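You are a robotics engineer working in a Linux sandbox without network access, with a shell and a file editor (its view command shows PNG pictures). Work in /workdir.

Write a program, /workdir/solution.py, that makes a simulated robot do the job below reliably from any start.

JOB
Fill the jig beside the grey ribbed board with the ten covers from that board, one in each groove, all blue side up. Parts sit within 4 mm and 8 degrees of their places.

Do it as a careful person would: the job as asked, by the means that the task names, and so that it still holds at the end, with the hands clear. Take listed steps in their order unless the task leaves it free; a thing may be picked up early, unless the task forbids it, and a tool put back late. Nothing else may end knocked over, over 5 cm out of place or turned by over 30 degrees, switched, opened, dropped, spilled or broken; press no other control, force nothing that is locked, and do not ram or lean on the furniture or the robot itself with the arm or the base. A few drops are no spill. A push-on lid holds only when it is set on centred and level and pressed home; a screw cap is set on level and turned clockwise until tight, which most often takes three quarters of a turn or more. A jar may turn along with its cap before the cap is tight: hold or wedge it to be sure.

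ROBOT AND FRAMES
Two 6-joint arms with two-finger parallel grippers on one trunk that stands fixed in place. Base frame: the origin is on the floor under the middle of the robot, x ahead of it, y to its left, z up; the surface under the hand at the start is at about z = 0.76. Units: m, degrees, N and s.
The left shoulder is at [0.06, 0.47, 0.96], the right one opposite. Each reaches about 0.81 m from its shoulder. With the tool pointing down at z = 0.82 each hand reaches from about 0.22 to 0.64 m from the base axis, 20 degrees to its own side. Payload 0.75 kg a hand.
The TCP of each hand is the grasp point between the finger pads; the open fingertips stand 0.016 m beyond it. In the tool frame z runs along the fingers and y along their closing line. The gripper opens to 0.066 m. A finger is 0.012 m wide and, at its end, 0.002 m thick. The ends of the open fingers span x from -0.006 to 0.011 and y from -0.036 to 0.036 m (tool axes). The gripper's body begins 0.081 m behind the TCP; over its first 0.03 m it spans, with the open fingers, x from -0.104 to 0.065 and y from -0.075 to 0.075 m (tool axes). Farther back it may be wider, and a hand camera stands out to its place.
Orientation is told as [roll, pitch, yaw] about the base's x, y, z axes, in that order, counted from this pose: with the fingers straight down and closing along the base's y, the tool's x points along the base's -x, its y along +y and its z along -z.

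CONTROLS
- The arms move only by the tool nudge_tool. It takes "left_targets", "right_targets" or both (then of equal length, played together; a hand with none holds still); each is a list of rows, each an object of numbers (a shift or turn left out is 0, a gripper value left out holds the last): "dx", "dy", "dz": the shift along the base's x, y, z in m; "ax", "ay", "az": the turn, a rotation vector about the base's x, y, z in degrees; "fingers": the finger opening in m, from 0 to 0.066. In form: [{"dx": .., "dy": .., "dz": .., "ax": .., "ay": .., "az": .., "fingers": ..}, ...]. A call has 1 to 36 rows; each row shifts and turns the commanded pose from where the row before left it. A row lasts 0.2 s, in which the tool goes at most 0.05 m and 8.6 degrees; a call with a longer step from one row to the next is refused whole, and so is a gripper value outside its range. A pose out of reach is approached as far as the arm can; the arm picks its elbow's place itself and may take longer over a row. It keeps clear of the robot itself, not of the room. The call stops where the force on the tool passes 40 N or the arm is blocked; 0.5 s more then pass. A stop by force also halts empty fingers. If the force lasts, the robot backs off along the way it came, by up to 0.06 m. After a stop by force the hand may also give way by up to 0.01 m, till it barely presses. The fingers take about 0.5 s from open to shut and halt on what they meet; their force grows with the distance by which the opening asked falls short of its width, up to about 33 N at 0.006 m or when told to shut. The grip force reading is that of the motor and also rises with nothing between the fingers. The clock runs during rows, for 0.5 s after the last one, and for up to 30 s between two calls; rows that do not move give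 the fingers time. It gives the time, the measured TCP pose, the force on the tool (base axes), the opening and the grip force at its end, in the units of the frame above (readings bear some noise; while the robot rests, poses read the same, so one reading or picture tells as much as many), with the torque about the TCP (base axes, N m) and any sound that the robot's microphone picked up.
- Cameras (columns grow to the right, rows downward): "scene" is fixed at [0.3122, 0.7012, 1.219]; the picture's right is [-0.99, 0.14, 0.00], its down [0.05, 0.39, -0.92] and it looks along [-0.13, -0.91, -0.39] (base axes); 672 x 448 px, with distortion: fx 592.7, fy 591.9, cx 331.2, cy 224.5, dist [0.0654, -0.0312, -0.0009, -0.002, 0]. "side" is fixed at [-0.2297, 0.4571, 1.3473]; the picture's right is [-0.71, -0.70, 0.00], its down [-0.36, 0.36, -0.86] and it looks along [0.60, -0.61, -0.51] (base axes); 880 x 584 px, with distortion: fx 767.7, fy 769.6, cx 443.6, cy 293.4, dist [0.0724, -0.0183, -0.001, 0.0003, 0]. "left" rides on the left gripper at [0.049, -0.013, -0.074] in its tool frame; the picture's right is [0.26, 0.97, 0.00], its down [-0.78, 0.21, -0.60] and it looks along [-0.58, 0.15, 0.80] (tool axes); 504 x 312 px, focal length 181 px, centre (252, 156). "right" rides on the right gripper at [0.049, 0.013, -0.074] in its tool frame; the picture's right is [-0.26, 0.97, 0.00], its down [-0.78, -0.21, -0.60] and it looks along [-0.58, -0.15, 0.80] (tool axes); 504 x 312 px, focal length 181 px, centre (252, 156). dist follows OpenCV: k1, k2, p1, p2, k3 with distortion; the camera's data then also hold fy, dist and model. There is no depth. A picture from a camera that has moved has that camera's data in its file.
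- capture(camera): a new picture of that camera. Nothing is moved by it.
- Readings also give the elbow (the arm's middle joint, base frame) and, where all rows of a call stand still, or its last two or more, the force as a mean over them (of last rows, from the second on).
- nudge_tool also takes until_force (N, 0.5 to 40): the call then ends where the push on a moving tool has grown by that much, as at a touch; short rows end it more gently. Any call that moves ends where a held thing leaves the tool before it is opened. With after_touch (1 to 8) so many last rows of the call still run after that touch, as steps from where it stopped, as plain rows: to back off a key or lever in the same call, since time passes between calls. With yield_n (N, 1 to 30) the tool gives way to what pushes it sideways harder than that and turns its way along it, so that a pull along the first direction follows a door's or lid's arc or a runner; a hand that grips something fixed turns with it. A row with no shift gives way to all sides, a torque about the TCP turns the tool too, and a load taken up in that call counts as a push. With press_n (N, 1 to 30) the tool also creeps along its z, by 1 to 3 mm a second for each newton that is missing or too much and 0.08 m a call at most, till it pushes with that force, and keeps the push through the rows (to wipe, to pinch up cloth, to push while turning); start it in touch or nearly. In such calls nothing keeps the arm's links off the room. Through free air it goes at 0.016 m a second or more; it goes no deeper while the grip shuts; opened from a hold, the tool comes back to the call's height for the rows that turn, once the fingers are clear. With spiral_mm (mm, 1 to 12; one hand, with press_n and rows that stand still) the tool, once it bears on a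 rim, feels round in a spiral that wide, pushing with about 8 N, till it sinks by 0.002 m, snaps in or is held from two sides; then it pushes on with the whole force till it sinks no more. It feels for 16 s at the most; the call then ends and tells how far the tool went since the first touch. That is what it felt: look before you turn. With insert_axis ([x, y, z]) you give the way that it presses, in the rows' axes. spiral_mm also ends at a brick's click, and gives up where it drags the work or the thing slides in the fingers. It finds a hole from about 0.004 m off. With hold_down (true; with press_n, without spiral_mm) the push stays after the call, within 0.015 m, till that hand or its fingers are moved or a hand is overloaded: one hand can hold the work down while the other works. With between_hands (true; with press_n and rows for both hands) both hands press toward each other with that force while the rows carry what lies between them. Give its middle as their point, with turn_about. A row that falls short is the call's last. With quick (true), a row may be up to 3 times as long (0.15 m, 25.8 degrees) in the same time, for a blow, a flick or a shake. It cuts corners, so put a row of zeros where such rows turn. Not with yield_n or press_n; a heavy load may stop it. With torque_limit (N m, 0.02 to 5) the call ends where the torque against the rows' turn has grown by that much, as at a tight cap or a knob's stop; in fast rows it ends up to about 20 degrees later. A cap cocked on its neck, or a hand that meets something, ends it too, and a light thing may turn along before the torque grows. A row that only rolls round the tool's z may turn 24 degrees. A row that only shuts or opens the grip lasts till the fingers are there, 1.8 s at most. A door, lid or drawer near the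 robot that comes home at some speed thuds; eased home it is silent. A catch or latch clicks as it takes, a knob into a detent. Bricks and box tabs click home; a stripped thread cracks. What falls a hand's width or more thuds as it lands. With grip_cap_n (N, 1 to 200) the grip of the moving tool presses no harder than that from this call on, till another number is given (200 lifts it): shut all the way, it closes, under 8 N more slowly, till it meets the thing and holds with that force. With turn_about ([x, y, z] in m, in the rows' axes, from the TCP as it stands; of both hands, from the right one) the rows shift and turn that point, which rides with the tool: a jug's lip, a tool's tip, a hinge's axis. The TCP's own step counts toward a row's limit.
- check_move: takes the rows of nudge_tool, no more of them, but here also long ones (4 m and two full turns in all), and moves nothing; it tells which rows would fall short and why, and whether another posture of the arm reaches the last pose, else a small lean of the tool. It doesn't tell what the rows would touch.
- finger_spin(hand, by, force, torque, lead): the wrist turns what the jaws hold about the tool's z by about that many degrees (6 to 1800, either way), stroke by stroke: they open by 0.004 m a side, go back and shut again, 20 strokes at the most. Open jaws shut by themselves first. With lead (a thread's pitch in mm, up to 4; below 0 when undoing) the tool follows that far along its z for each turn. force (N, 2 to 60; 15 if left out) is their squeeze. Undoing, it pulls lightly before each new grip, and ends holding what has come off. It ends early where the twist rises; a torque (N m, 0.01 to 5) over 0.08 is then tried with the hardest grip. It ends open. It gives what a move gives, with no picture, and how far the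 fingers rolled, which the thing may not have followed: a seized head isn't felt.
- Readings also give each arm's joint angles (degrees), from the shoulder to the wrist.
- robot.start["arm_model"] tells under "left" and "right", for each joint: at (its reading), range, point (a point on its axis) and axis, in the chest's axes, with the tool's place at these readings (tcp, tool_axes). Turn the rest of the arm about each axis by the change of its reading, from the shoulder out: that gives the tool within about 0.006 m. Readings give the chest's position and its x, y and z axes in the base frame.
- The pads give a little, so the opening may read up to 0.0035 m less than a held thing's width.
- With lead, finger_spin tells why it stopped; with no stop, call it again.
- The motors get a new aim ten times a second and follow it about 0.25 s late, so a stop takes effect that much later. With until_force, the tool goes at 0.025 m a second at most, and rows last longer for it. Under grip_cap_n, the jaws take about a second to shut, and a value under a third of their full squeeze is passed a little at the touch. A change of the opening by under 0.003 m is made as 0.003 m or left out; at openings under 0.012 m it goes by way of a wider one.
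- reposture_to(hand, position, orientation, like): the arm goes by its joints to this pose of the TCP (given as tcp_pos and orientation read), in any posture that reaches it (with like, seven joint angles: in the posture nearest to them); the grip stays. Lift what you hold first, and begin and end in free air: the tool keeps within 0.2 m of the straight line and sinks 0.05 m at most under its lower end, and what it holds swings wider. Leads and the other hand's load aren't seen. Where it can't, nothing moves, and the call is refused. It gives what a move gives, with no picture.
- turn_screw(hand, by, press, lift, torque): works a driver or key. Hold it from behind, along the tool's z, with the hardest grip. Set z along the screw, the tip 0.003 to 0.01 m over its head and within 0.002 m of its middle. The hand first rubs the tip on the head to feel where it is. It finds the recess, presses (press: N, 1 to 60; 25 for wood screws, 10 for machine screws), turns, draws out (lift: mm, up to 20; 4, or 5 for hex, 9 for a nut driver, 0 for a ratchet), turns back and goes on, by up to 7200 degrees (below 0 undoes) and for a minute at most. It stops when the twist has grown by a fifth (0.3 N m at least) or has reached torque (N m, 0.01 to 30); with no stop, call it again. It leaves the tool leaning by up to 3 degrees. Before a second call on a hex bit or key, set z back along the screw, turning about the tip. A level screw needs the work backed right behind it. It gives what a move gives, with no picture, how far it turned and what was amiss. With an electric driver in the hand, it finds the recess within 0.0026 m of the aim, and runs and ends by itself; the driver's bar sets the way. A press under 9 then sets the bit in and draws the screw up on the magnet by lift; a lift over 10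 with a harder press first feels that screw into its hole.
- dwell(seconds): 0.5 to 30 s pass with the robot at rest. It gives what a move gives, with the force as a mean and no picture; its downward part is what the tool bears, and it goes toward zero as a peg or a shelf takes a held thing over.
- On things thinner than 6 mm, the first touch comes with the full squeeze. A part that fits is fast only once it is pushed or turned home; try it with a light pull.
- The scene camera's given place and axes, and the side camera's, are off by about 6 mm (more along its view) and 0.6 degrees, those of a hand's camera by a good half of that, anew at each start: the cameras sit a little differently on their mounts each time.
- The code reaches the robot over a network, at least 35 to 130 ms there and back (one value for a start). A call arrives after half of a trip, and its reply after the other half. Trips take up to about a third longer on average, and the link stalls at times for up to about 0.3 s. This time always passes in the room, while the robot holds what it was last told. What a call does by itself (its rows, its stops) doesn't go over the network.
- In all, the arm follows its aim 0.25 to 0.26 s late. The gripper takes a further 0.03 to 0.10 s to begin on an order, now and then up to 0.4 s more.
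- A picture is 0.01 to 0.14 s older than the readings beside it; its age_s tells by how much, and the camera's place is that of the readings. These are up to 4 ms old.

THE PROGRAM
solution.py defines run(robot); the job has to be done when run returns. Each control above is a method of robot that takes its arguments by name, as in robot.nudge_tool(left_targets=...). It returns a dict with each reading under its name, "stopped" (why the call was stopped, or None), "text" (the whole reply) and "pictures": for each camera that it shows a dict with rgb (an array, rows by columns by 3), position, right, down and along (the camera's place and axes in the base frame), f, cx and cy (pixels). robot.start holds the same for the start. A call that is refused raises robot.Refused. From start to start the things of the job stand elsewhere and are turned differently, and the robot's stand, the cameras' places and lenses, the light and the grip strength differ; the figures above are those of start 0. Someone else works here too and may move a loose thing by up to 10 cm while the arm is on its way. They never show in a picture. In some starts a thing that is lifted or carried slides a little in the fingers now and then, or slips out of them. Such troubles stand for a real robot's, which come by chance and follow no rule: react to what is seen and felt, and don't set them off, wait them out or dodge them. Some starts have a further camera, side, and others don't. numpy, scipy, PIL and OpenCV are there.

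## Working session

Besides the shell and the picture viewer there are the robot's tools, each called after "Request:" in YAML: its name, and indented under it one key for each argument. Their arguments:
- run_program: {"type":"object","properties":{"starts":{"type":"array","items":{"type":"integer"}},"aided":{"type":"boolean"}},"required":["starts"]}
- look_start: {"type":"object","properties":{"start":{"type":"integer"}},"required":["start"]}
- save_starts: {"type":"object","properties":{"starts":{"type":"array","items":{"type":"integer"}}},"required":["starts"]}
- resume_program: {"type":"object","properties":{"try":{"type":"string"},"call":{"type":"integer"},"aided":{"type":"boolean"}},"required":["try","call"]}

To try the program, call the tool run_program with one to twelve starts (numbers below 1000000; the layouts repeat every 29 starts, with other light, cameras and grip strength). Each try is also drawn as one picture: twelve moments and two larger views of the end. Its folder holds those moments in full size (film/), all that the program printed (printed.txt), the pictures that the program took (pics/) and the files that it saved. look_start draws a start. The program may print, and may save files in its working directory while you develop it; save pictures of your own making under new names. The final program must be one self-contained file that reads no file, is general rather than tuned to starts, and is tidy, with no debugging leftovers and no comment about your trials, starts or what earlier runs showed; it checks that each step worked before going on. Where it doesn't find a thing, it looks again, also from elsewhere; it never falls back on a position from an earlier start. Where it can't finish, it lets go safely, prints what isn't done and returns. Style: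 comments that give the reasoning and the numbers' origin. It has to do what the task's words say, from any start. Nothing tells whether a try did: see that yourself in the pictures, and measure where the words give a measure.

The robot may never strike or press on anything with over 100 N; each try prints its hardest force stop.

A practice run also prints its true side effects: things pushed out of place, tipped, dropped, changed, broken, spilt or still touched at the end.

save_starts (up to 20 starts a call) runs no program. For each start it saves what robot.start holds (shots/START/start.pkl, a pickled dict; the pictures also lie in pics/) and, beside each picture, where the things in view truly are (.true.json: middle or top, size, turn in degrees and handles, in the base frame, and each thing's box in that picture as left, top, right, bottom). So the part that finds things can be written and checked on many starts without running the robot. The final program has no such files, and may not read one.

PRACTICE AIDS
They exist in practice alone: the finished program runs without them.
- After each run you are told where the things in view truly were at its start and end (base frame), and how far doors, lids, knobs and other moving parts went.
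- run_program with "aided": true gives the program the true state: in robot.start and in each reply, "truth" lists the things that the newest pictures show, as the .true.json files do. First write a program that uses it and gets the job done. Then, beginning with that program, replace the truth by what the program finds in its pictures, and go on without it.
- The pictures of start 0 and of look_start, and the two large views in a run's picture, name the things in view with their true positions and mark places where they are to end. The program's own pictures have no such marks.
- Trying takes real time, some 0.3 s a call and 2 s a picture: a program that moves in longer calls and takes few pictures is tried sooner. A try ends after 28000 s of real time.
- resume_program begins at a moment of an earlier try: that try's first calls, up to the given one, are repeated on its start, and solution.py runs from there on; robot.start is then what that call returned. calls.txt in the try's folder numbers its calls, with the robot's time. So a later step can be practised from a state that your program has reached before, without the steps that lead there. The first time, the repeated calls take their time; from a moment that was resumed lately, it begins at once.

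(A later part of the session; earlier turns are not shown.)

```bash
cd /workdir && cat src/10_geom* && cat src/30_vision*
```

```text
import copy
import itertools
from collections import namedtuple

import cv2
import numpy as np
from scipy.spatial.transform import Rotation

MM = 1e-3
DEG = np.pi / 180


def pose(xyz=(0, 0, 0), turn=(0, 0, 0)):
    """4x4 pose from a position and a rotation vector."""
    T = np.eye(4)
    T[:3, :3] = cv2.Rodrigues(np.array(turn, float))[0]
    T[:3, 3] = xyz
    return T


def frame(R, xyz):
    T = np.eye(4)
    T[:3, :3] = Rotation.from_matrix(R).as_matrix()
    T[:3, 3] = xyz
    return T


def shift(x=0.0, y=0.0, z=0.0):
    return pose((x, y, z))


def spin(x=0.0, y=0.0, z=0.0):
    return pose(turn=(x, y, z))


def inv(T):
    return np.linalg.inv(T)


def apply(T, points):
    return np.asarray(points) @ T[:3, :3].T + T[:3, 3]


def gap(A, B):
    """Shift and rotation vector, in outer axes, that take pose A to pose B."""
    return np.r_[B[:3, 3] - A[:3, 3], Rotation.from_matrix(B[:3, :3] @ A[:3, :3].T).as_rotvec()]


def heading(T):
    return np.arctan2(T[1, 0], T[0, 0])


def flat(T, z):
    """The level pose at height z with T's place and heading."""
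    return pose((*T[:2, 3], z), (0, 0, heading(T)))


def unit(v):
    return v / np.maximum(np.linalg.norm(v, axis=-1, keepdims=True), 1e-12)


# ---------------------------------------------------------------------------
# Shapes. Sizes were measured on the parts; each frame lies on the part's top,
# with x along the covers, the grooves or the board's rows.
# ---------------------------------------------------------------------------

TABLE = 0.76
BOARD_TOP = TABLE + 11 * MM
JIG_TOP = TABLE + 16 * MM
BOARD_HALF = np.array([75, 100]) * MM
JIG_HALF = np.array([36, 84]) * MM
COVER_HALF = np.array([30.3, 6.55]) * MM  # without the small nub at one end
COVER_THICK = 5 * MM                      # widest at the rim, which is on the blue side
ROWS = np.array([-38, 38]) * MM           # midway between the board's two pairs of ribs
SLOTS = np.arange(-2, 3) * 39 * MM
GROOVES = (np.arange(10) - 4.5) * 14.8 * MM
SEAT = 2 * MM                             # a seated cover stands this far proud of the jig
ROLL_AXIS = 4.3 * MM                      # from a cover's face up to the centre of its belly's curve


def edge(a, b, step):
    """Rows of point and direction along a straight edge, given in mm."""
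    a, b = np.array(a, float), np.array(b, float)
    count = int(np.linalg.norm(b - a) / step) + 2
    return np.c_[np.linspace(a, b, count) * MM, np.tile(unit(b - a), (count, 1))]


# kind: a key of EDGES; points: for each place on the outline, one point per level.
Shape = namedtuple("Shape", "kind points directions")


def outline(kind, half, levels=((0, 0),)):
    """A counter-clockwise outline from one half of it, at levels of (height, inset) in mm.

    With several levels it stands for the silhouette of a solid."""
    rows = np.vstack(half)
    rows = np.vstack([rows, rows * [-1, -1, 1, -1, -1, 1]])
    inward = np.cross([0, 0, 1], rows[:, 3:])
    points = [rows[:, :3] + (inset * inward + [0, 0, z]) * MM for z, inset in levels]
    return Shape(kind, np.stack(points, 1), rows[:, 3:])


def half_cover():
    length, radius = COVER_HALF / MM
    a = np.radians([-70, -55, -40, -28, 28, 40, 55, 70])   # the nub may hide the very end
    arc = np.c_[(length - radius + radius * np.cos(a)) * MM, radius * np.sin(a) * MM, 0 * a,
                -np.sin(a), np.cos(a), 0 * a]
    return [edge((radius - length, -radius, 0), (length - radius, -radius, 0), 2.5), arc]


HALF_JIG = [edge((36, -79, 0), (36, 79, 0), 2.5), edge((31, 84, 0), (24, 84, 0), 1.5),
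            edge((17, 76, 0), (-17, 76, 0), 2), edge((-24, 84, 0), (-31, 84, 0), 1.5)]
JIG_FACE = outline("jig face", HALF_JIG)
JIG_SOLID = outline("jig solid", HALF_JIG, [(0, 0), (-16, 0)])
# The board's thin base plate, leaving out where the four ribs end.
BOARD_PLATE = outline("board", [edge((75, -97, 0), (75, 97, 0), 3)]
                      + [edge((a, 100, 0), (b, 100, 0), 2.5)
                         for a, b in ((73, 64), (50, 26), (12, -12), (-26, -50), (-64, -73))],
                      [(-8, 0), (-11, 0)])
BLUE_FACE = outline("blue", half_cover(), [(0, 0.25)])
ORANGE_HULL = outline("orange", half_cover(), [(0, 0), (2.3, 0), (3.8, 1), (4.9, 3)])


# A piece of what is fitted: its pose on the whole, and how far (x, y, z, roll, pitch, yaw) it may be from there.
Part = namedtuple("Part", "shape place slack", defaults=(np.eye(4), np.zeros(6)))


def seated_part(groove):
    """A cover in its groove, in the jig's frame. It has 2 mm of play lengthwise, and it can roll
    about the centre of its belly's curve, which lies above its face."""
    return Part(outline("blue", half_cover(), [(-ROLL_AXIS / MM, 0.25)]), shift(0, GROOVES[groove], SEAT + ROLL_AXIS),
                np.array([2 * MM, 0.15 * MM, 0.1 * MM, 5 * DEG, 0.2 * DEG, 0.3 * DEG]))


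def resting_part(place, blue):
    """A cover that lies level on the board's ribs."""
    return Part(BLUE_FACE if blue else ORANGE_HULL, place,
                np.array([3 * MM, 3 * MM, 0.15 * MM, 1 * DEG, 0.3 * DEG, 4 * DEG]))


def finger_edges(width):
    """The sharp edges of both fingertips that a hand's own camera sees, in the tip frame."""
    rows = []
    for side in (1, -1):
        y = side * (width / MM / 2 + 0.1)
        near, far = np.array([5.2, y, 0]), np.array([-4.3, y, 0])
        back = near + [0, 1.9 * side, 0]
        outer, inner = np.array([0.21, 0.42 * side, -1]), np.array([-0.35, 0.09 * side, -1])
        for ends in ((back + 20 * outer, back + 2 * outer), (0.8 * near + 0.2 * far, 0.2 * near + 0.8 * far),
                     (far + 2 * inner, far + 20 * inner)):
            rows.append(edge(*ends[::side], 1.3))
    rows = np.vstack(rows)
    return Shape("finger", rows[:, None, :3], rows[:, 3:])


def finger_corners(width, side, heights=(0, 60)):
    """Corners of a wedge that holds one finger, so many mm from its end, in the tip frame."""
    y = width / MM / 2
    return np.array([[x, side * (y + out), -h] for h in heights
                     for x in (5.2 + 0.21 * h, -4.3 - 0.35 * h) for out in (0, 2 + 0.45 * h)]) * MM


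# ---------------------------------------------------------------------------
# Seeing
# ---------------------------------------------------------------------------

def greenness(c):
    return (c[..., 1] - c[..., 0]) / (c[..., 1] + 10)


def white_balance(rgb):
    """Gains that make the commonest light near-grey on the mat (board, glare, scale) grey.

    None is below 1, so that what is burnt out stays white."""
    rgb = cv2.blur(rgb.astype(np.float32), (3, 3))
    mat = (greenness(rgb) > 0.45) & (rgb[..., 1] > 0.8 * rgb[..., 2]) & (rgb[..., 1] > 70)
    if mat.sum() < 500:
        return np.ones(3)
    bench = cv2.fillConvexPoly(np.zeros(mat.shape, np.uint8), cv2.convexHull(cv2.findNonZero(mat.astype(np.uint8))), 1)
    logs = np.log(rgb[(bench > 0) & (rgb.min(-1) > 0.7 * np.median(rgb[mat][:, 1])) & (rgb.max(-1) < 245)])
    tints, tint = logs - logs.mean(1, keepdims=True), np.zeros(3)
    for radius in (0.35, 0.2, 0.1, 0.1):
        close = tints[np.abs(tints - tint).max(1) < radius]
        if len(close) > 100:
            tint = np.median(close, 0)
    return np.exp(tint.max() - tint)


# count: outline points that fit; share: of those in view; doubt: what is left of the spread;
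# parts: the same for each part, with its pose counted from its place.
Fit = namedtuple("Fit", "pose count share doubt parts")


class Picture:
    """A hand camera's picture, with the camera's pose and a class for each pixel."""

    def __init__(self, shot, tip, mount, gain, width, doubt=(0, 0)):
        rgb = np.minimum(shot["rgb"] * gain, 255).astype(np.float32)
        self.rgb, self.blurred = (cv2.GaussianBlur(rgb, (0, 0), sigma) for sigma in (0.6, 1.8))
        self.focal, self.centre = shot["f"], np.array([shot["cx"], shot["cy"]]) - 0.5
        self.tip, self.mount = tip, mount
        self.doubt = doubt   # in the height and the tilt of the hand
        self.raw = shot["rgb"]

        # Colour differences over brightness hardly change with the exposure. A blue face in
        # glare is as pale as the mat in glare, so both pass here and the outline decides later.
        red, green, blue = np.moveaxis(self.rgb, -1, 0)
        top = self.rgb.max(-1)
        cyan, blueness = (green - red) / (top + 10), (blue - green) / (top + 10)
        mat = (cyan > 0.3) & (blueness < -0.05)
        level = np.median(green[mat]) if mat.sum() > 500 else 130.0
        is_blue = (cyan > 0.055) & (((blueness > 0.05) & (cyan > 0.15) & (blue > 0.6 * level))
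                                   | ((blueness > -0.075) & (blue > min(1.3 * level, 225))))
        is_orange = (red - blue > 0.12 * top + 10) & (cyan < 0.02)
        # Broad dark patches are the robot's own parts; narrow ones are only shadows.
        dark = (top < 0.7 * level) & (np.ptp(self.rgb, axis=-1) < 0.22 * level)
        dark = cv2.morphologyEx(dark.astype(np.uint8), cv2.MORPH_OPEN, np.ones((7, 7), np.uint8))
        self.known = known = 1 - cv2.dilate(dark, np.ones((3, 3), np.uint8)).astype(np.float32)
        self.classes = np.dstack([known, known * (mat & ~is_blue), known * is_blue, known * is_orange])
        self.clear = np.ones_like(known)
        for side in (1, -1):
            self.hide(apply(tip, finger_corners(width, side)))

    def hide(self, corners):
        """Leave out what lies behind a convex body."""
        hull = cv2.convexHull(np.round(self.project(corners)).astype(np.int32))
        covered = cv2.dilate(cv2.fillConvexPoly(np.zeros(self.clear.shape, np.uint8), hull, 1), np.ones((3, 3), np.uint8))
        for image in (self.clear, self.known, self.classes):
            image[covered > 0] = 0

    @property
    def camera(self):
        return self.tip @ self.mount

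    def project(self, points):
        X = apply(inv(self.camera), points)
        return X[..., :2] / np.maximum(X[..., 2:], MM) * self.focal + self.centre

    @staticmethod
    def sample(image, pixels, how=cv2.INTER_LINEAR):
        pixels = pixels.astype(np.float32)
        return cv2.remap(image, pixels[..., 0], pixels[..., 1], how)

    def from_above(self, T, half, step):
        """The classes (known, mat, blue, orange) on a grid in T's plane, and the grid."""
        x, y = np.meshgrid(*[np.arange(-round(h / step), round(h / step) + 1) * step for h in half])
        grid = apply(T, np.dstack([x, y, 0 * x]))
        return np.moveaxis(self.sample(self.classes, self.project(grid)), -1, 0), grid

    def shares(self, T, half):
        """How much of a rectangle is seen, and how much of that is mat, blue and orange."""
        seen, *rest = self.from_above(T, half, min(half) / 4)[0].mean((1, 2))
        return (seen, *(share / max(seen, 1e-3) for share in rest))

    def spread(self, across, yaw, height=0.0, tilt=0.0):
        """How far a thing may seem to be from where it is expected, with the doubt in the hand's pose."""
        height, tilt = np.hypot(self.doubt, [height, tilt])
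        return np.array([across, across, height, tilt, tilt, yaw])

    def along_ray(self, T, z):
        """T, slid along the line of sight to height z."""
        ray = T[:3, 3] - self.camera[:3, 3]
        return shift(*(ray * (z - T[2, 3]) / ray[2])) @ T

    def edges(self, T, shape, reach):
        """Search across an outline at pose T, so many pixels each way, for the picture's edges.

        Gives its points for which one is found, their normals, the edges' pixels, and how many are in view."""
        weights, accept, over_dark = EDGES[shape.kind]
        mask = np.ones_like(self.clear) if shape.kind == "finger" else self.clear if over_dark else self.known
        index = np.arange(len(shape.points))
        pixels = self.project(apply(T, shape.points))
        along = unit(self.project(apply(T, shape.points[:, 0] + 1e-4 * shape.directions)) - pixels[:, 0])
        normals = np.c_[-along[:, 1], along[:, 0]]
        outermost = np.einsum("nkd,nd->nk", pixels, normals).argmax(1)
        points, pixels = shape.points[index, outermost], pixels[index, outermost]

        # A wide search goes by broad edges, so as not to be caught by highlights.
        image, step = (self.blurred, 1.0) if reach > 8 else (self.rgb, 0.5)
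        steps = np.arange(-reach / step - 4, reach / step + 4.1) * step
        across = pixels[:, None] + normals[:, None] * steps[:, None]
        colours, free = self.sample(image, across, cv2.INTER_CUBIC), self.sample(mask, across) > 0.99
        drop = (colours[:, 3:-5] - colours[:, 5:-3]) @ weights
        free = free[:, :-8] & free[:, 8:]
        allowed = free & accept(colours[:, 1:-7], colours[:, 7:-1])
        steps = steps[4:-4]
        best = np.argmax(drop * allowed * (1 - 0.4 * (steps / reach) ** 2), 1)
        peak = best.clip(1, len(steps) - 2)
        before, at, after = (drop[index, peak + k] for k in (-1, 0, 1))
        offset = steps[peak] + step * (0.5 * (before - after) / np.minimum(before - 2 * at + after, -1e-6)).clip(-1, 1)
        found = (best == peak) & allowed[index, peak] & (at > 7)
        in_view = free[:, len(steps) // 2] | found
        self.us = getattr(self, "us", []) + [pixels]  # DEV
        return points[found], normals[found], (pixels + normals * offset[:, None])[found], in_view

    def fit(self, expected, parts, spread, reaches, start=None, pivot=(0, 0, 0)):
        """Move a pose, and the parts within their slack, until their outlines lie on the picture's edges.

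        spread: how far (x, y, z, roll, pitch, yaw about the pivot) the pose may be from expected.
        reaches: how many pixels to search across the outlines, round by round."""
        # The unknowns, six to a row: the whole's offset, each part's, and for each kind of edge
        # the part of a pixel by which blur and overexposure move it outward.
        prior = np.array([spread, *(part.slack for part in parts), np.full(len(EDGES), 0.25)])
        unknowns = np.zeros_like(prior)
        home, from_pivot = expected @ shift(*pivot), inv(shift(*pivot))
        if start is not None:
            unknowns[0] = gap(np.eye(4), inv(home) @ start @ shift(*pivot))

        def poses():
            whole, *offsets = (pose(row[:3], row[3:]) for row in unknowns[:-1])
            return home @ whole, [home @ whole @ from_pivot @ part.place @ T for part, T in zip(parts, offsets)]

        camera = self.camera
        for reach in reaches:
            self.us = []  # DEV
            found = [self.edges(T, part.shape, reach) for part, T in zip(parts, poses()[1])]
            points, normals, targets, in_view = zip(*found)
            owner = np.repeat(np.arange(len(parts)), [len(own) for own in points])
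            kind = np.array([list(EDGES).index(part.shape.kind) for part in parts])[owner]
            normals, targets, rows = np.vstack(normals), np.vstack(targets), np.arange(len(owner))
            for _ in range(3):
                whole, placed = poses()
                world = np.vstack([apply(T, own) for T, own in zip(placed, points)])
                X = apply(inv(camera), world)
                depth = np.maximum(X[:, 2:], MM)
                miss = np.sum((X[:, :2] / depth * self.focal + self.centre - targets) * normals, 1) + unknowns[-1, kind]
                slope = np.c_[normals, -np.sum(normals * X[:, :2] / depth, 1)] * self.focal / depth @ camera[:3, :3].T
                J = np.zeros((len(rows), *prior.shape))
                for row, T in ((0, np.broadcast_to(whole, (len(rows), 4, 4))), (1 + owner, np.array(placed)[owner])):
                    lever = np.stack([slope, np.cross(world - T[:, :3, 3], slope)], 1)
                    J[rows, row] = (lever @ T[:, :3, :3]).reshape(-1, 6)
                J[rows, -1, kind] = 1
                J = (J * prior).reshape(len(rows), prior.size)
                weight = 0.25 / (max(0.12 * reach, 0.3) ** 2 + miss ** 2)   # Cauchy; neighbours err alike, hence 0.25
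                covariance = inv(J.T @ (J * weight[:, None]) + np.eye(prior.size))
                step = covariance @ (J.T @ (weight * miss) + (unknowns / np.maximum(prior, 1e-9)).ravel())
                unknowns -= step.reshape(prior.shape) * prior
        doubts = np.sqrt(np.diag(covariance)).reshape(prior.shape) * prior
        counts = np.bincount(owner[np.abs(miss) < 0.7], minlength=len(parts))
        seen = np.array([own.sum() for own in in_view])
        self.debug = dict(u=np.vstack(self.us), tgt=targets, r=miss, grow=unknowns[-1])  # DEV
        each = [Fit(pose(row[:3], row[3:]), count, count / max(total, 1), doubt, ())
                for row, count, total, doubt in zip(unknowns[1:], counts, seen, doubts[1:])]
        return Fit(poses()[0] @ from_pivot, counts.sum(), counts.sum() / max(seen.sum(), 1), doubts[0], each)


# For each kind of edge: the mix of red, green and blue that drops across it, a test of the
# colours just inside and outside, and whether it still counts against a dark background.
EDGES = {
    "finger": ([-0.3, -0.6, -0.1], lambda a, b: a.mean(-1) < 120, True),
    "board": ([1, 0, 0], lambda a, b: (greenness(a) < 0.25) & (greenness(b) > 0.3) & (a[..., 0] < 1.3 * a[..., 2]), False),
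    "jig solid": ([1, -1, 0], lambda a, b: (greenness(a) < 0.1) & (greenness(b) > -0.05) & (b[..., 2] < b[..., 1] + 10), False),
    "jig face": ([1, 0, 0], lambda a, b: a[..., 0] > a[..., 2], False),
    "blue": ([-0.5, 0, 1], lambda a, b: (a[..., 2] > a[..., 0]) & (a[..., 2] > 0.88 * a[..., 1]), True),
    "orange": ([0.7, 0, -0.7], lambda a, b: a[..., 0] > 1.15 * a[..., 2], True),
}


def calibrate_mount(shot, mount, gain, width):
    """The camera's pose in the tip frame, from the fingertips in its own picture.

    The mounts are off by up to 10 mm but turned by only about 0.3 degrees."""
    picture = Picture(shot, np.eye(4), mount, gain, width)
    spread = [4 * MM, 4 * MM, 5 * MM] + [0.25 * DEG] * 3
    fits = [picture.fit(np.eye(4), [Part(finger_edges(width))], spread, (8, 5, 3, 2, 2), shift(x * MM, y * MM))
            for x in (-4, 0, 4) for y in (-3, 0, 3)]
    return inv(max(fits, key=lambda fit: fit.count).pose) @ mount


def matches(inside, around, grid, half, border, angles, least, count):
    """Level poses, best first, where a rectangle and the border round it gather most evidence."""
    step = np.linalg.norm(grid[0, 1] - grid[0, 0])
    radius = int(np.linalg.norm(half + border) / step) + 1
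    x, y = np.meshgrid(*[np.arange(-radius, radius + 1) * step] * 2)
    scores = []
    for angle in angles:
        u, v = x * np.cos(angle) + y * np.sin(angle), y * np.cos(angle) - x * np.sin(angle)
        beyond = np.maximum(np.abs(u) - half[0], np.abs(v) - half[1])
        body = np.clip(0.5 - beyond / step, 0, 1)
        ring = np.clip(0.5 - (beyond - border) / step, 0, 1) - body
        scores.append(sum(cv2.filter2D(evidence, -1, kernel / kernel.sum(), borderType=cv2.BORDER_CONSTANT)
                          for evidence, kernel in ((inside, body), (around, ring))))
    scores, found = np.array(scores), []
    while len(found) < count and scores.max() > least:
        turn, *at = np.unravel_index(scores.argmax(), scores.shape)
        T = pose(grid[tuple(at)], (0, 0, angles[turn]))
        found.append(T)
        near = (np.abs(apply(inv(T), grid)[..., :2]) < 1.5 * half).all(-1)
        alike = np.abs(np.sin(angles - angles[turn])) < 0.7
        scores[alike[:, None, None] & near] = -np.inf
    return found


def like_pose(T, reference):
    """T or T turned by half a turn, whichever points more like the reference; all parts allow both."""
    return T if T[:3, 0] @ reference[:3, 0] >= 0 else T @ spin(z=np.pi)


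def fit_top(picture, T, rough, parts):
    """The fit of a board or a jig that lies within about 15 mm of a level pose: first by its rough parts."""
    spread, pivot = picture.spread(20 * MM, 6 * DEG), apply(inv(T), picture.tip[:3, 3])
    reach = min(15 * MM * picture.focal / (picture.camera[2, 3] - T[2, 3]), 24)
    near = picture.fit(T, rough, spread, np.ceil(reach * np.array([1, 0.6, 0.3, 0.15])), pivot=pivot)
    return picture.fit(T, parts, spread, (4, 3, 2, 2), near.pose, pivot)


def find_boards(picture, around, radius, swing, covers):
    """Fits of boards within a radius of a pose and turned from it by at most swing degrees.

    From close by little of the outline is in view; the covers on the board then give the scale."""
    (known, mat, _, orange), grid = picture.from_above(shift(*around[:2, 3], TABLE + 4 * MM),
                                                       np.full(2, radius + 0.13), 3 * MM)
    starts = matches(known - 4 * mat - orange, mat - 0.4 * (known - mat - orange), grid, BOARD_HALF, 15 * MM,
                     heading(around) + np.arange(-swing, swing, 3) * DEG, 0.15, 3)
    parts, found = [Part(BOARD_PLATE), *covers], []
    for T in starts + [around]:
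        fit = fit_top(picture, flat(T, BOARD_TOP), [Part(part.shape, part.place) for part in parts], parts)
        _, mat, _, orange = picture.shares(fit.pose @ shift(z=-8 * MM), BOARD_HALF - 5 * MM)
        if fit.count >= 50 and fit.share > 0.6 and mat < 0.08 and orange < 0.3:
            found.append(fit)
    return found


def find_jigs(picture, around, radius, swing, covers):
    """The same for jigs. Their ends may be hidden and their grooves are all alike, hence the extra starts."""
    (known, mat, blue, orange), grid = picture.from_above(shift(*around[:2, 3], JIG_TOP - 4 * MM),
                                                          np.full(2, radius + 0.11), 2.5 * MM)
    grey = known - mat - blue - orange
    starts = matches(orange + 0.7 * blue - 3 * mat - 0.6 * grey, 0.7 * mat - orange, grid, JIG_HALF, 12 * MM,
                     heading(around) + np.arange(-swing, swing, 3) * DEG, 0.25, 4)
    found = []
    for T in starts + [T @ shift(y=y * MM) for T in starts[:1] + [around] for y in (-10, 10)] + [around]:
        fit = fit_top(picture, flat(T, JIG_TOP), [Part(JIG_SOLID)], [Part(JIG_FACE), *covers])
        _, mat, blue, orange = picture.shares(fit.pose, JIG_HALF - [2 * MM, 9 * MM])
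        # In overexposed pictures much of the jig is white, and then the outline has to be all the surer.
        coloured = blue + orange > (0.2 if fit.count >= 80 and fit.share > 0.78 else 0.5)
        if fit.count >= 40 and fit.share > 0.68 and mat < 0.08 and coloured:
            found.append(fit)
    return found


def fit_roll(picture, jig, groove):
    """How far the cover in a groove is rolled, and the doubt in that; None if its outline isn't there."""
    part = seated_part(groove)
    home, spread = jig @ part.place, [2 * MM, 0.25 * MM, 0.3 * MM, 15 * DEG, 1 * DEG, 1 * DEG]
    fits = [picture.fit(home, [Part(part.shape)], spread, (3, 2, 2), home @ spin(x=roll * DEG)) for roll in (0, -22, 22)]
    fit = max(fits, key=lambda fit: fit.count + 3 * (fit is fits[0]))
    off = gap(np.eye(4), inv(home) @ fit.pose)
    note("    roll", groove, off / np.repeat([MM, DEG], 3), round(fit.doubt[3] / DEG, 1), fit.count, round(fit.share, 2))  # DEV
    inside = (np.abs(off[[0, 1, 5]]) < [3.5 * MM, 1 * MM, 2 * DEG]).all()
    return (off[3], fit.doubt[3]) if inside and fit.count >= 16 and fit.share > 0.6 else None


def fit_cover(picture, expected, blue, spread, start=None, pivot=(0, 0, 0)):
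    return picture.fit(expected, [Part(BLUE_FACE if blue else ORANGE_HULL)], spread, (6, 4, 2, 2), start, pivot)


def spot_covers(picture, plane, half, blue, swing=90):
    """Rough poses of covers of one colour in a rectangle of a plane."""
    (known, _, is_blue, is_orange), grid = picture.from_above(plane, half + COVER_HALF[0], 1.5 * MM)
    colour = is_blue if blue else is_orange
    found = matches(colour - 0.3 * (known - colour), -colour, apply(inv(plane), grid),
                    COVER_HALF - MM, 5 * MM, np.arange(-swing, swing, 6) * DEG, 0.25, 16)
    return [plane @ T for T in found]


def redder(picture, jig, grid):
    """How much redder than the jig the orange is at each point of a grid on it, and whether the point is seen.

    The jig is orange too, but at the same green a cover's red is 1.5 times the jig's, which counts as about 1
    here. The cameras flatten bright tones about like tanh, and that is undone first. Where red is burnt out,
    a cover is still pinker than the jig, by 10 levels of blue."""
    red, green, blue = np.moveaxis(cv2.GaussianBlur(picture.raw.astype(np.float32), (0, 0), 0.8), -1, 0)
    white = max(np.percentile(red, 99.9), 225) + 3
    red = 4 * np.log(np.arctanh((red / white).clip(0.01, 0.995) ** 2.2)) + 0.06 * blue
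    layers = np.dstack([red, green / 255, cv2.erode(picture.classes[..., 3], np.ones((3, 3))), picture.known])
    own = picture.sample(layers, picture.project(picture.from_above(jig, JIG_HALF, MM)[1]))
    own = own[own[..., 2] > 0.99]
    curve, weight = np.zeros(3), np.ones(len(own))
    for _ in range(6 if len(own) > 100 else 0):   # a median curve, which a cover among the points doesn't bend
        curve = np.polyfit(own[:, 1], own[:, 0], 2, w=weight)
        weight = (np.abs(own[:, 0] - np.polyval(curve, own[:, 1])) + 0.1) ** -0.5
    pixels = picture.project(apply(jig, grid + [0, 0, 1.5 * MM]))
    red, green, _, known = np.moveaxis(picture.sample(layers, pixels), -1, 0)
    orange = picture.sample(picture.classes[..., 3], pixels)
    return orange * (red - np.polyval(curve, green)).clip(-1, 1.5) - 0.5 * (known - orange), known


def seams(picture, jig, grid, filled):
    """At the height of a blue cover on top of the seated ones: for each point of a grid, whether it is
    no blue face, whether it is one though none is due, the reverse, and whether the point is seen.

    The 2 mm seams between seated covers are darker in blue than what is beside them; highlights aren't."""
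    points = apply(jig, grid + [0, 0, SEAT + COVER_THICK])
    pixels, disc = picture.project(points), cv2.getStructuringElement(cv2.MORPH_ELLIPSE, (9, 9))
    blue = picture.sample(picture.rgb[..., 2].copy(), pixels)
    known, _, is_blue, _ = np.moveaxis(picture.sample(picture.classes, pixels), -1, 0)
    dip = 1 - blue / np.maximum(cv2.morphologyEx(blue, cv2.MORPH_CLOSE, disc), 1)
    seam = np.maximum(((dip - 0.03) / 0.15).clip(0, 1), 1 - cv2.morphologyEx(is_blue, cv2.MORPH_CLOSE, disc))
    rays = points - picture.camera[:3, 3]
    x, y, _ = np.moveaxis(apply(inv(jig), points - rays / rays[..., 2:] * COVER_THICK), -1, 0)
    off_axis = np.hypot((np.abs(x) - 25 * MM).clip(0), np.abs(y[..., None] - GROOVES[filled]).min(-1, initial=1))
    due = (0.75 + (off_axis - COVER_HALF[1]) / MM).clip(0, 1)
    known = cv2.erode(known, np.ones((3, 3)))
    return known * seam, known * due * (1 - seam), known * seam * (1 - due), known


def spot_on_jig(views, blue, filled, least, place=np.eye(4), half=JIG_HALF, swing=90):
    """Poses, best first and in the jig's frame, of covers that lie on it within a rectangle round a place.

    Neither orange on the jig nor blue on seated covers has an outline to fit.
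    views: pictures, each with the jig's pose in it."""
    step = 0.7 * MM if blue or swing < 45 else 1.5 * MM
    x, y = np.meshgrid(*[np.arange(-h, h, step) for h in half + COVER_HALF[0]])
    grid = apply(place, np.dstack([x, y, 0 * x]))
    *sums, seen = np.sum([seams(*view, grid, filled) if blue else redder(*view, grid) for view in views], 0)
    means = (sums / np.maximum(seen, 1)).astype(np.float32)
    if blue:
        seam, hidden, new = means
        evidence = np.minimum(hidden, 0.5) - 2 * seam, 0.5 * (new - hidden)
        body, border = COVER_HALF - [2.2 * MM, 0.7 * MM], 2 * MM
    else:
        evidence, body, border = (means[0], -means[0].clip(0)), COVER_HALF - 0.5 * MM, 4 * MM
    angles = np.arange(-swing, swing + 1, 2 if swing < 45 else 3 if blue else 5) * DEG
    found = matches(*evidence, np.dstack([x, y, 0 * x]), body, border, angles, least, 5)
    return [place @ shift(z=blue * (SEAT + COVER_THICK)) @ T for T in found if (np.abs(T[:2, 3]) < half).all()]
```

```bash
cd /workdir && cat src/40_arm*
```

```text
# ---------------------------------------------------------------------------
# Moving. Poses are those of the tip frame: tool axes, midway between the
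# ends of the fingers.
# ---------------------------------------------------------------------------

TIP = shift(3 * MM, 0, 16 * MM)
FINGERS_DOWN = np.diag([-1.0, 1.0, -1.0, 1.0])
JOINTS = [0, 1, 3, 4, 5, 6]   # the third of the seven that are read never moves
WRIST = 0.216                 # from the wrist's centre to the fingertips
EASY_REACH = 0.55             # shoulder to wrist; beyond it the hand comes to rest less exactly
PLAN_REACH = 0.588
FULL_REACH = 0.598            # the elbow is straight at 0.606
TRAVEL_HEIGHT = 0.80          # the tallest thing near the work, a hand roller, ends at 0.785
OPEN = 0.066

# Friction lets each joint rest anywhere in a band round its command. The bands' middles and
# half widths were measured; the shoulder's is worth 20 mm at the fingertips. So every exact
# move ends with a run-up, which brings each joint to a known edge of its band.
BAND_MIDDLE = np.array([0.0, 1.3, 0.22, 0.0, -0.05, 0.0]) * DEG
BAND_HALF = np.array([0.15, 1.05, 0.25, 0.1, 0.1, 0.15]) * DEG
RUN_UP = np.array([1.0, -4.0, -2.2, 1.2, 1.2, 1.2]) * DEG   # from about 25 mm above
EASE = 0.7                    # of half a band; more would set the joint moving back


class Setback(Exception):
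    """A step didn't work out; the scene has to be looked at anew."""


class Arm:
    """One arm, its gripper and its camera."""

    def __init__(self, robot, side):
        self.robot, self.side = robot, side
        model = robot.start["arm_model"][side]
        chest = frame(np.array(robot.start["chest axes"]).T, robot.start["chest position"])
        self.zero = np.radians(model["at"])[JOINTS]
        self.limits = np.radians(model["range"])[JOINTS]
        self.points = apply(chest, np.array(model["point"])[JOINTS])
        self.axes = unit(np.array(model["axis"])[JOINTS] @ chest[:3, :3].T)
        self.home = chest @ frame(np.array(model["tool_axes"]).T, model["tcp"]) @ TIP
        self.shoulder = self.points[1]
        self.outward = np.sign(self.shoulder[1])

        # The hand truly is tilted by some degrees about its tips and some millimetres higher or
        # lower than it reads. Both are learned from the level tops of the board and the jig.
        self.tilt, self.lift = np.eye(4), 0.0
        self.doubt, self.levelled_at = np.array([6 * MM, 3 * DEG]), np.eye(4)
        self.middle = {"down": BAND_MIDDLE.copy(), "level": BAND_MIDDLE.copy()}
        self.held = None   # the Cover in the fingers, in the tip frame
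        self.read(robot.start)
        self.aim, self.carried_to = self.q.copy(), self.tip[:2, 3]

        shot = robot.start["pictures"][side]
        camera = frame(np.array([shot["right"], shot["down"], shot["along"]]).T, shot["position"])
        self.gain = white_balance(shot["rgb"])
        self.mount = calibrate_mount(shot, inv(self.tip) @ camera, self.gain, self.width)

    # Kinematics

    def forward(self, q):
        """The tip's pose as it reads at joint angles q, and its Jacobian."""
        T, points, axes = np.eye(4), [], []
        for point, axis, angle in zip(self.points, self.axes, q - self.zero):
            points.append(apply(T, point))
            axes.append(T[:3, :3] @ axis)
            step = pose(turn=axis * angle)
            step[:3, 3] = point - step[:3, :3] @ point
            T = T @ step
        T = T @ self.home
        return T, np.vstack([np.cross(axes, T[:3, 3] - np.array(points)).T, np.transpose(axes)])

    def true_pose(self, q):
        T = self.forward(q)[0]
        return frame(self.tilt[:3, :3] @ T[:3, :3], T[:3, 3] + [0, 0, self.lift])

    @property
    def tip(self):
        return self.true_pose(self.q)

    def as_read(self, T):
        return frame(self.tilt[:3, :3].T @ T[:3, :3], T[:3, 3] - [0, 0, self.lift])

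    def solve(self, target, q):
        """The joint angles near q for a true pose, or None."""
        target = self.as_read(target)
        for _ in range(60):
            T, J = self.forward(q)
            miss = gap(T, target)
            if np.abs(miss).max() < 1e-6:
                return q
            step = np.linalg.solve(J.T @ J + 1e-6 * np.eye(6), J.T @ miss)
            q = q + step * min(1, 0.4 / np.abs(step).max())
        return None

    def wrist(self, tips):
        """From the shoulder to the wrist, for one pose or a stack of them."""
        return tips[..., :3, 3] - WRIST * tips[..., :3, 2] @ self.tilt[:3, :3] - self.shoulder

    def effort(self, tips, reach=PLAN_REACH):
        """How awkward poses with the fingers down are, counted like degrees of lean; inf if out of reach."""
        wrist = self.wrist(tips)
        stretch = np.linalg.norm(wrist, axis=-1)
        # The last joint can't point the tool's -x back at the shoulder.
        turnable = np.sum(unit(wrist[..., :2]) * unit(tips[..., :2, 0]), -1) < np.cos(22 * DEG)
        # The gripper's body stands out toward -x, and tall things stand at the back of the bench.
        overhang = tips[..., 0, :] @ [-0.107, 0, -0.11, 1] - 0.55
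        effort = (0.02 * (stretch - 0.3) + 0.4 * (stretch - EASY_REACH).clip(0) + 0.3 * overhang.clip(0)) / MM
        return np.where(turnable & (stretch < reach), effort, np.inf)

    def posture(self, target):
        """Joint angles for a pose with the fingers down, or level and toward the other arm; or None."""
        wrist = self.wrist(target)
        if np.linalg.norm(wrist) > FULL_REACH:
            return None
        waist = -self.outward * np.arctan2(wrist[1], wrist[0])
        if target[2, 2] < -0.5:
            guess = [waist, 0.5, 1.4, 0, 1.2, waist + self.outward * heading(target @ FINGERS_DOWN)]
        else:
            guess = [waist, 0.5, 2.3, 2.2, 1.4, -1.3 if target[0, 0] < 0 else 1.85]
        q = self.solve(target, np.array(guess))
        if q is None:
            return None
        q = (q + np.pi) % (2 * np.pi) - np.pi
        inside = (q > self.limits[:, 0] + 5 * DEG) & (q < self.limits[:, 1] - 5 * DEG)
        return q if inside.all() else None

    # Readings and pictures

    def read(self, reply):
        """Joint angles and pose are both rounded; together they give the joints more finely."""
        def reading(name):
            return reply[f"{self.side}_{name}"]

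        turn = Rotation.from_euler("xyz", reading("orientation"), degrees=True).as_matrix()
        tip = frame(turn @ FINGERS_DOWN[:3, :3], reading("tcp_pos")) @ TIP
        q = np.radians(reading("joint angles"))[JOINTS]
        T, J = self.forward(q)
        weight = 1 / np.repeat([1e-4, 8e-4], 3)
        A = np.vstack([J * weight[:, None], np.eye(6) / 5e-4])
        self.q = q + np.linalg.lstsq(A, np.r_[gap(T, tip) * weight, np.zeros(6)], rcond=None)[0]
        self.width = reading("width")

    def look(self):
        shot = self.robot.capture(camera=self.side)["pictures"][self.side]
        # The errors drift with the posture, so doubt comes back as the hand moves on.
        moved = min(np.linalg.norm(gap(self.levelled_at, self.tip) / np.repeat([0.15, 60 * DEG], 3)), 1)
        doubt = np.hypot(self.doubt, moved * np.array([2.5 * MM, 2 * DEG]))
        picture = Picture(shot, self.tip, self.mount, self.gain, self.width, doubt)
        trace(picture)  # DEV
        return picture

    def level(self, picture, fit, height):
        """Correct the hand's pose so that a fitted top is level and at its known height."""
        turn = spin(*np.cross(fit.pose[:3, 2], [0, 0, 1]))
        pivot = shift(*picture.tip[:3, 3])
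        change = pivot @ turn @ inv(pivot)
        rise = height - (change @ fit.pose)[2, 3]
        self.tilt, self.lift = turn @ self.tilt, self.lift + rise
        self.doubt = picture.doubt = np.array([fit.doubt[2], fit.doubt[3:5].max()])
        self.levelled_at = picture.tip = self.tip
        note("   level", fit.count, round(fit.share, 2), "turn", gap(np.eye(4), turn)[3:5] / DEG, "rise", round(rise / MM, 1), "tilt", gap(np.eye(4), self.tilt)[3:5] / DEG, "lift", round(self.lift / MM, 1), "doubt", picture.doubt / [MM, DEG])  # DEV
        return shift(z=rise) @ change @ fit.pose

    # Motion

    def take_over(self):
        """Rows count from the commanded pose, which can't be read; so set it, such that the arm stays put."""
        self.aim = self.q - self.bands(self.q)
        tcp = self.forward(self.aim)[0] @ inv(TIP)
        angles = Rotation.from_matrix((tcp @ FINGERS_DOWN)[:3, :3]).as_euler("xyz", degrees=True)
        try:
            self.read(self.robot.reposture_to(hand=self.side, position=tcp[:3, 3].tolist(), orientation=angles.tolist(),
                                              like=np.insert(np.degrees(self.aim), 2, 0).tolist()))
        except self.robot.Refused as refusal:
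            print(f"The {self.side} arm's command is taken to be where it stands: {refusal}")

    def rows_to(self, aim):
        """Rows of at most 30 mm and 7 degrees that command the joints evenly to these angles."""
        for count in itertools.count(1 + int(np.abs(aim - self.aim).max() / (7 * DEG))):
            poses = [self.forward(q)[0] @ inv(TIP) for q in np.linspace(self.aim, aim, count + 1)]
            steps = np.array([gap(a, b) for a, b in zip(poses, poses[1:])]) / np.repeat([1, DEG], 3)
            if (np.linalg.norm(steps.reshape(-1, 2, 3), axis=-1) < [30 * MM, 7]).all():
                self.aim = aim.copy()
                return [dict(zip(("dx", "dy", "dz", "ax", "ay", "az"), step)) for step in steps.tolist()]

    def play(self, aims, width=None, **options):
        """Command the joints through these angles. Whatever cuts that short is a setback."""
        rows = [row for aim in aims for row in self.rows_to(aim)]
        if width is not None:
            rows[0]["fingers"] = width
        for first in range(0, len(rows), 36):
            try:
                reply = self.robot.nudge_tool(**{f"{self.side}_targets": rows[first:first + 36]}, **options)
            except self.robot.Refused as refusal:
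                raise Setback(f"a move of the {self.side} arm was refused: {refusal}") from None
            self.read(reply)
            if self.held:
                self.check_hold()
            if reply["stopped"] or "out of reach" in reply["text"]:
                raise Setback(f"the {self.side} arm fell short: {reply['stopped'] or 'out of reach'}")

    def grips_cover(self):
        """A cover is 13 mm wide and 61 to 63 mm long, and the pads give by up to 3.5 mm."""
        return 8.5 * MM < self.width < 15 * MM or 54 * MM < self.width < 64 * MM

    def check_hold(self):
        """A cover that slips may also roll on edge between the fingers, and is then still held by its faces."""
        self.carried_to = self.tip[:2, 3]
        if self.width < 1.2 * MM:
            self.held = None
            raise Setback(f"the {self.side} hand has lost its cover")
        if not (self.grips_cover() or self.held.on_edge):
            self.held.on_edge = True
            self.held.pose = self.held.pose @ shift(z=-8 * MM)   # it now stands out by up to that much more
            raise Setback(f"the cover has rolled on edge in the {self.side} hand")

    def set_fingers(self, width):
        self.play([self.aim] * 3, width)

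    def shut(self, force):
        self.play([self.aim] * 3, 0.0, grip_cap_n=force)

    def bands(self, q):
        return self.middle["down" if self.forward(q)[0][2, 2] < -0.5 else "level"]

    def line(self, start, goal):
        """Joint angles from start to goal that keep the fingertips on a straight line."""
        ends = self.true_pose(start)[:3, 3], self.true_pose(goal)[:3, 3]
        count = 1 + int(max(np.linalg.norm(ends[1] - ends[0]) / (55 * MM), np.abs(goal - start).max() / (12 * DEG)))
        path = []
        for s in np.linspace(0, 1, count + 1)[1:]:
            q = start + (goal - start) * s
            on_line = self.solve(frame(self.true_pose(q)[:3, :3], ends[0] + (ends[1] - ends[0]) * s), q)
            path.append(q if on_line is None or np.abs(on_line - q).max() > 40 * DEG else on_line)
        return path

    def shifted(self, q, vector):
        """Joint angles with the hand shifted from where it is at q; q itself if that is out of reach."""
        moved = self.solve(shift(*vector) @ self.true_pose(q), q)
        return q if moved is None else moved

    def leading(self, path):
        """Commands for a path of joint angles: each joint is led by half its band, the way it moves."""
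        leads = [np.tanh((b - a) / (0.1 * DEG)) * BAND_HALF for a, b in zip(path, path[1:])]
        return [q - self.bands(q) + lead for q, lead in zip(path, leads[:1] + leads)]

    def move_by(self, vector):
        """Straight toward the work or away from it, which a run-up is not."""
        commands = self.leading([self.q] + [self.shifted(self.q, s * np.array(vector)) for s in (0.3, 0.7, 1)])
        self.play(commands + commands[-1:])

    def travel(self, target):
        """The joint angles that carry the hand over the bench to above a pose, and the posture there."""
        goal = self.posture(target)
        if goal is None:
            raise Setback(f"a pose is out of the {self.side} arm's reach")
        start, end = (self.shifted(q, [0, 0, max(TRAVEL_HEIGHT - self.true_pose(q)[2, 3], 0) + 15 * MM])
                      for q in (self.q, goal))
        return [start] + self.line(start, end), goal

    def pass_through(self, target, width=None):
        self.play(self.leading([self.q] + self.travel(target)[0]), width)

    def go(self, target, width=None):
        """To a pose, within some millimetres."""
        path, goal = self.travel(target)
        self.run_up(goal, width, before=path)

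    def run_up(self, q, width=None, before=(), back=None, learn=0.7):
        """Bring every joint to q from a known side: from above, or straight from back metres behind.
        Then ease the commands toward the bands' middles, since a joint at the edge of its band creeps on."""
        start = RUN_UP if back is None else self.shifted(q, -back * self.true_pose(q)[:3, 2]) - q
        middle = self.bands(q)
        aim = q - middle - np.sign(start) * BAND_HALF
        steps = [aim + start * s for s in (1, 0.75, 0.55, 0.4, 0.27, 0.16, 0.07, 0, 0)]
        self.play([*self.leading([self.q, *before, q + start]), *steps, aim + np.sign(start) * EASE * BAND_HALF], width)
        note("     band", self.side, (self.q - q) / DEG * 10, middle / DEG * 10)  # DEV
        middle += learn * (self.q - q).clip(-DEG, DEG)
        middle[:] = middle.clip(BAND_MIDDLE - 1.5 * DEG, BAND_MIDDLE + 1.5 * DEG)

    def reach(self, target):
        """The joint angles for a pose close by."""
        goal = self.solve(target, self.q)
        if goal is None:
            raise Setback(f"a pose is out of the {self.side} arm's reach")
        return goal

    def settle(self, target, tolerance, width=None, back=None):
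        """To a pose close by; tells whether it got within a tolerance along the tool's axes. The joints
        stick and slip by about 0.7 mm each time, so the run-up is repeated till the readings are right."""
        goal, middle, short = self.reach(target), self.bands(self.q).copy(), []
        for attempt in range(12):
            self.run_up(goal, width, back=back, learn=0.4)
            miss = apply(inv(target), self.tip[:3, 3])
            note("   settle", attempt, miss / MM)  # DEV
            if (np.abs(miss) < np.array(tolerance) * (1 + attempt / 10)).all():
                return True
            short.append(-miss[2])
            if attempt >= 2 and min(short[-3:]) > 1.2 * MM and short[-1] > 0.75 * short[-3]:
                break   # something is in the way
        self.bands(self.q)[:] = middle
        return False

    def press(self, height):
        """Come straight down on something by aiming for a height beyond it; 4 mm too far give 5 to 25 N."""
        self.move_by([0, 0, height - self.tip[2, 3]])
```

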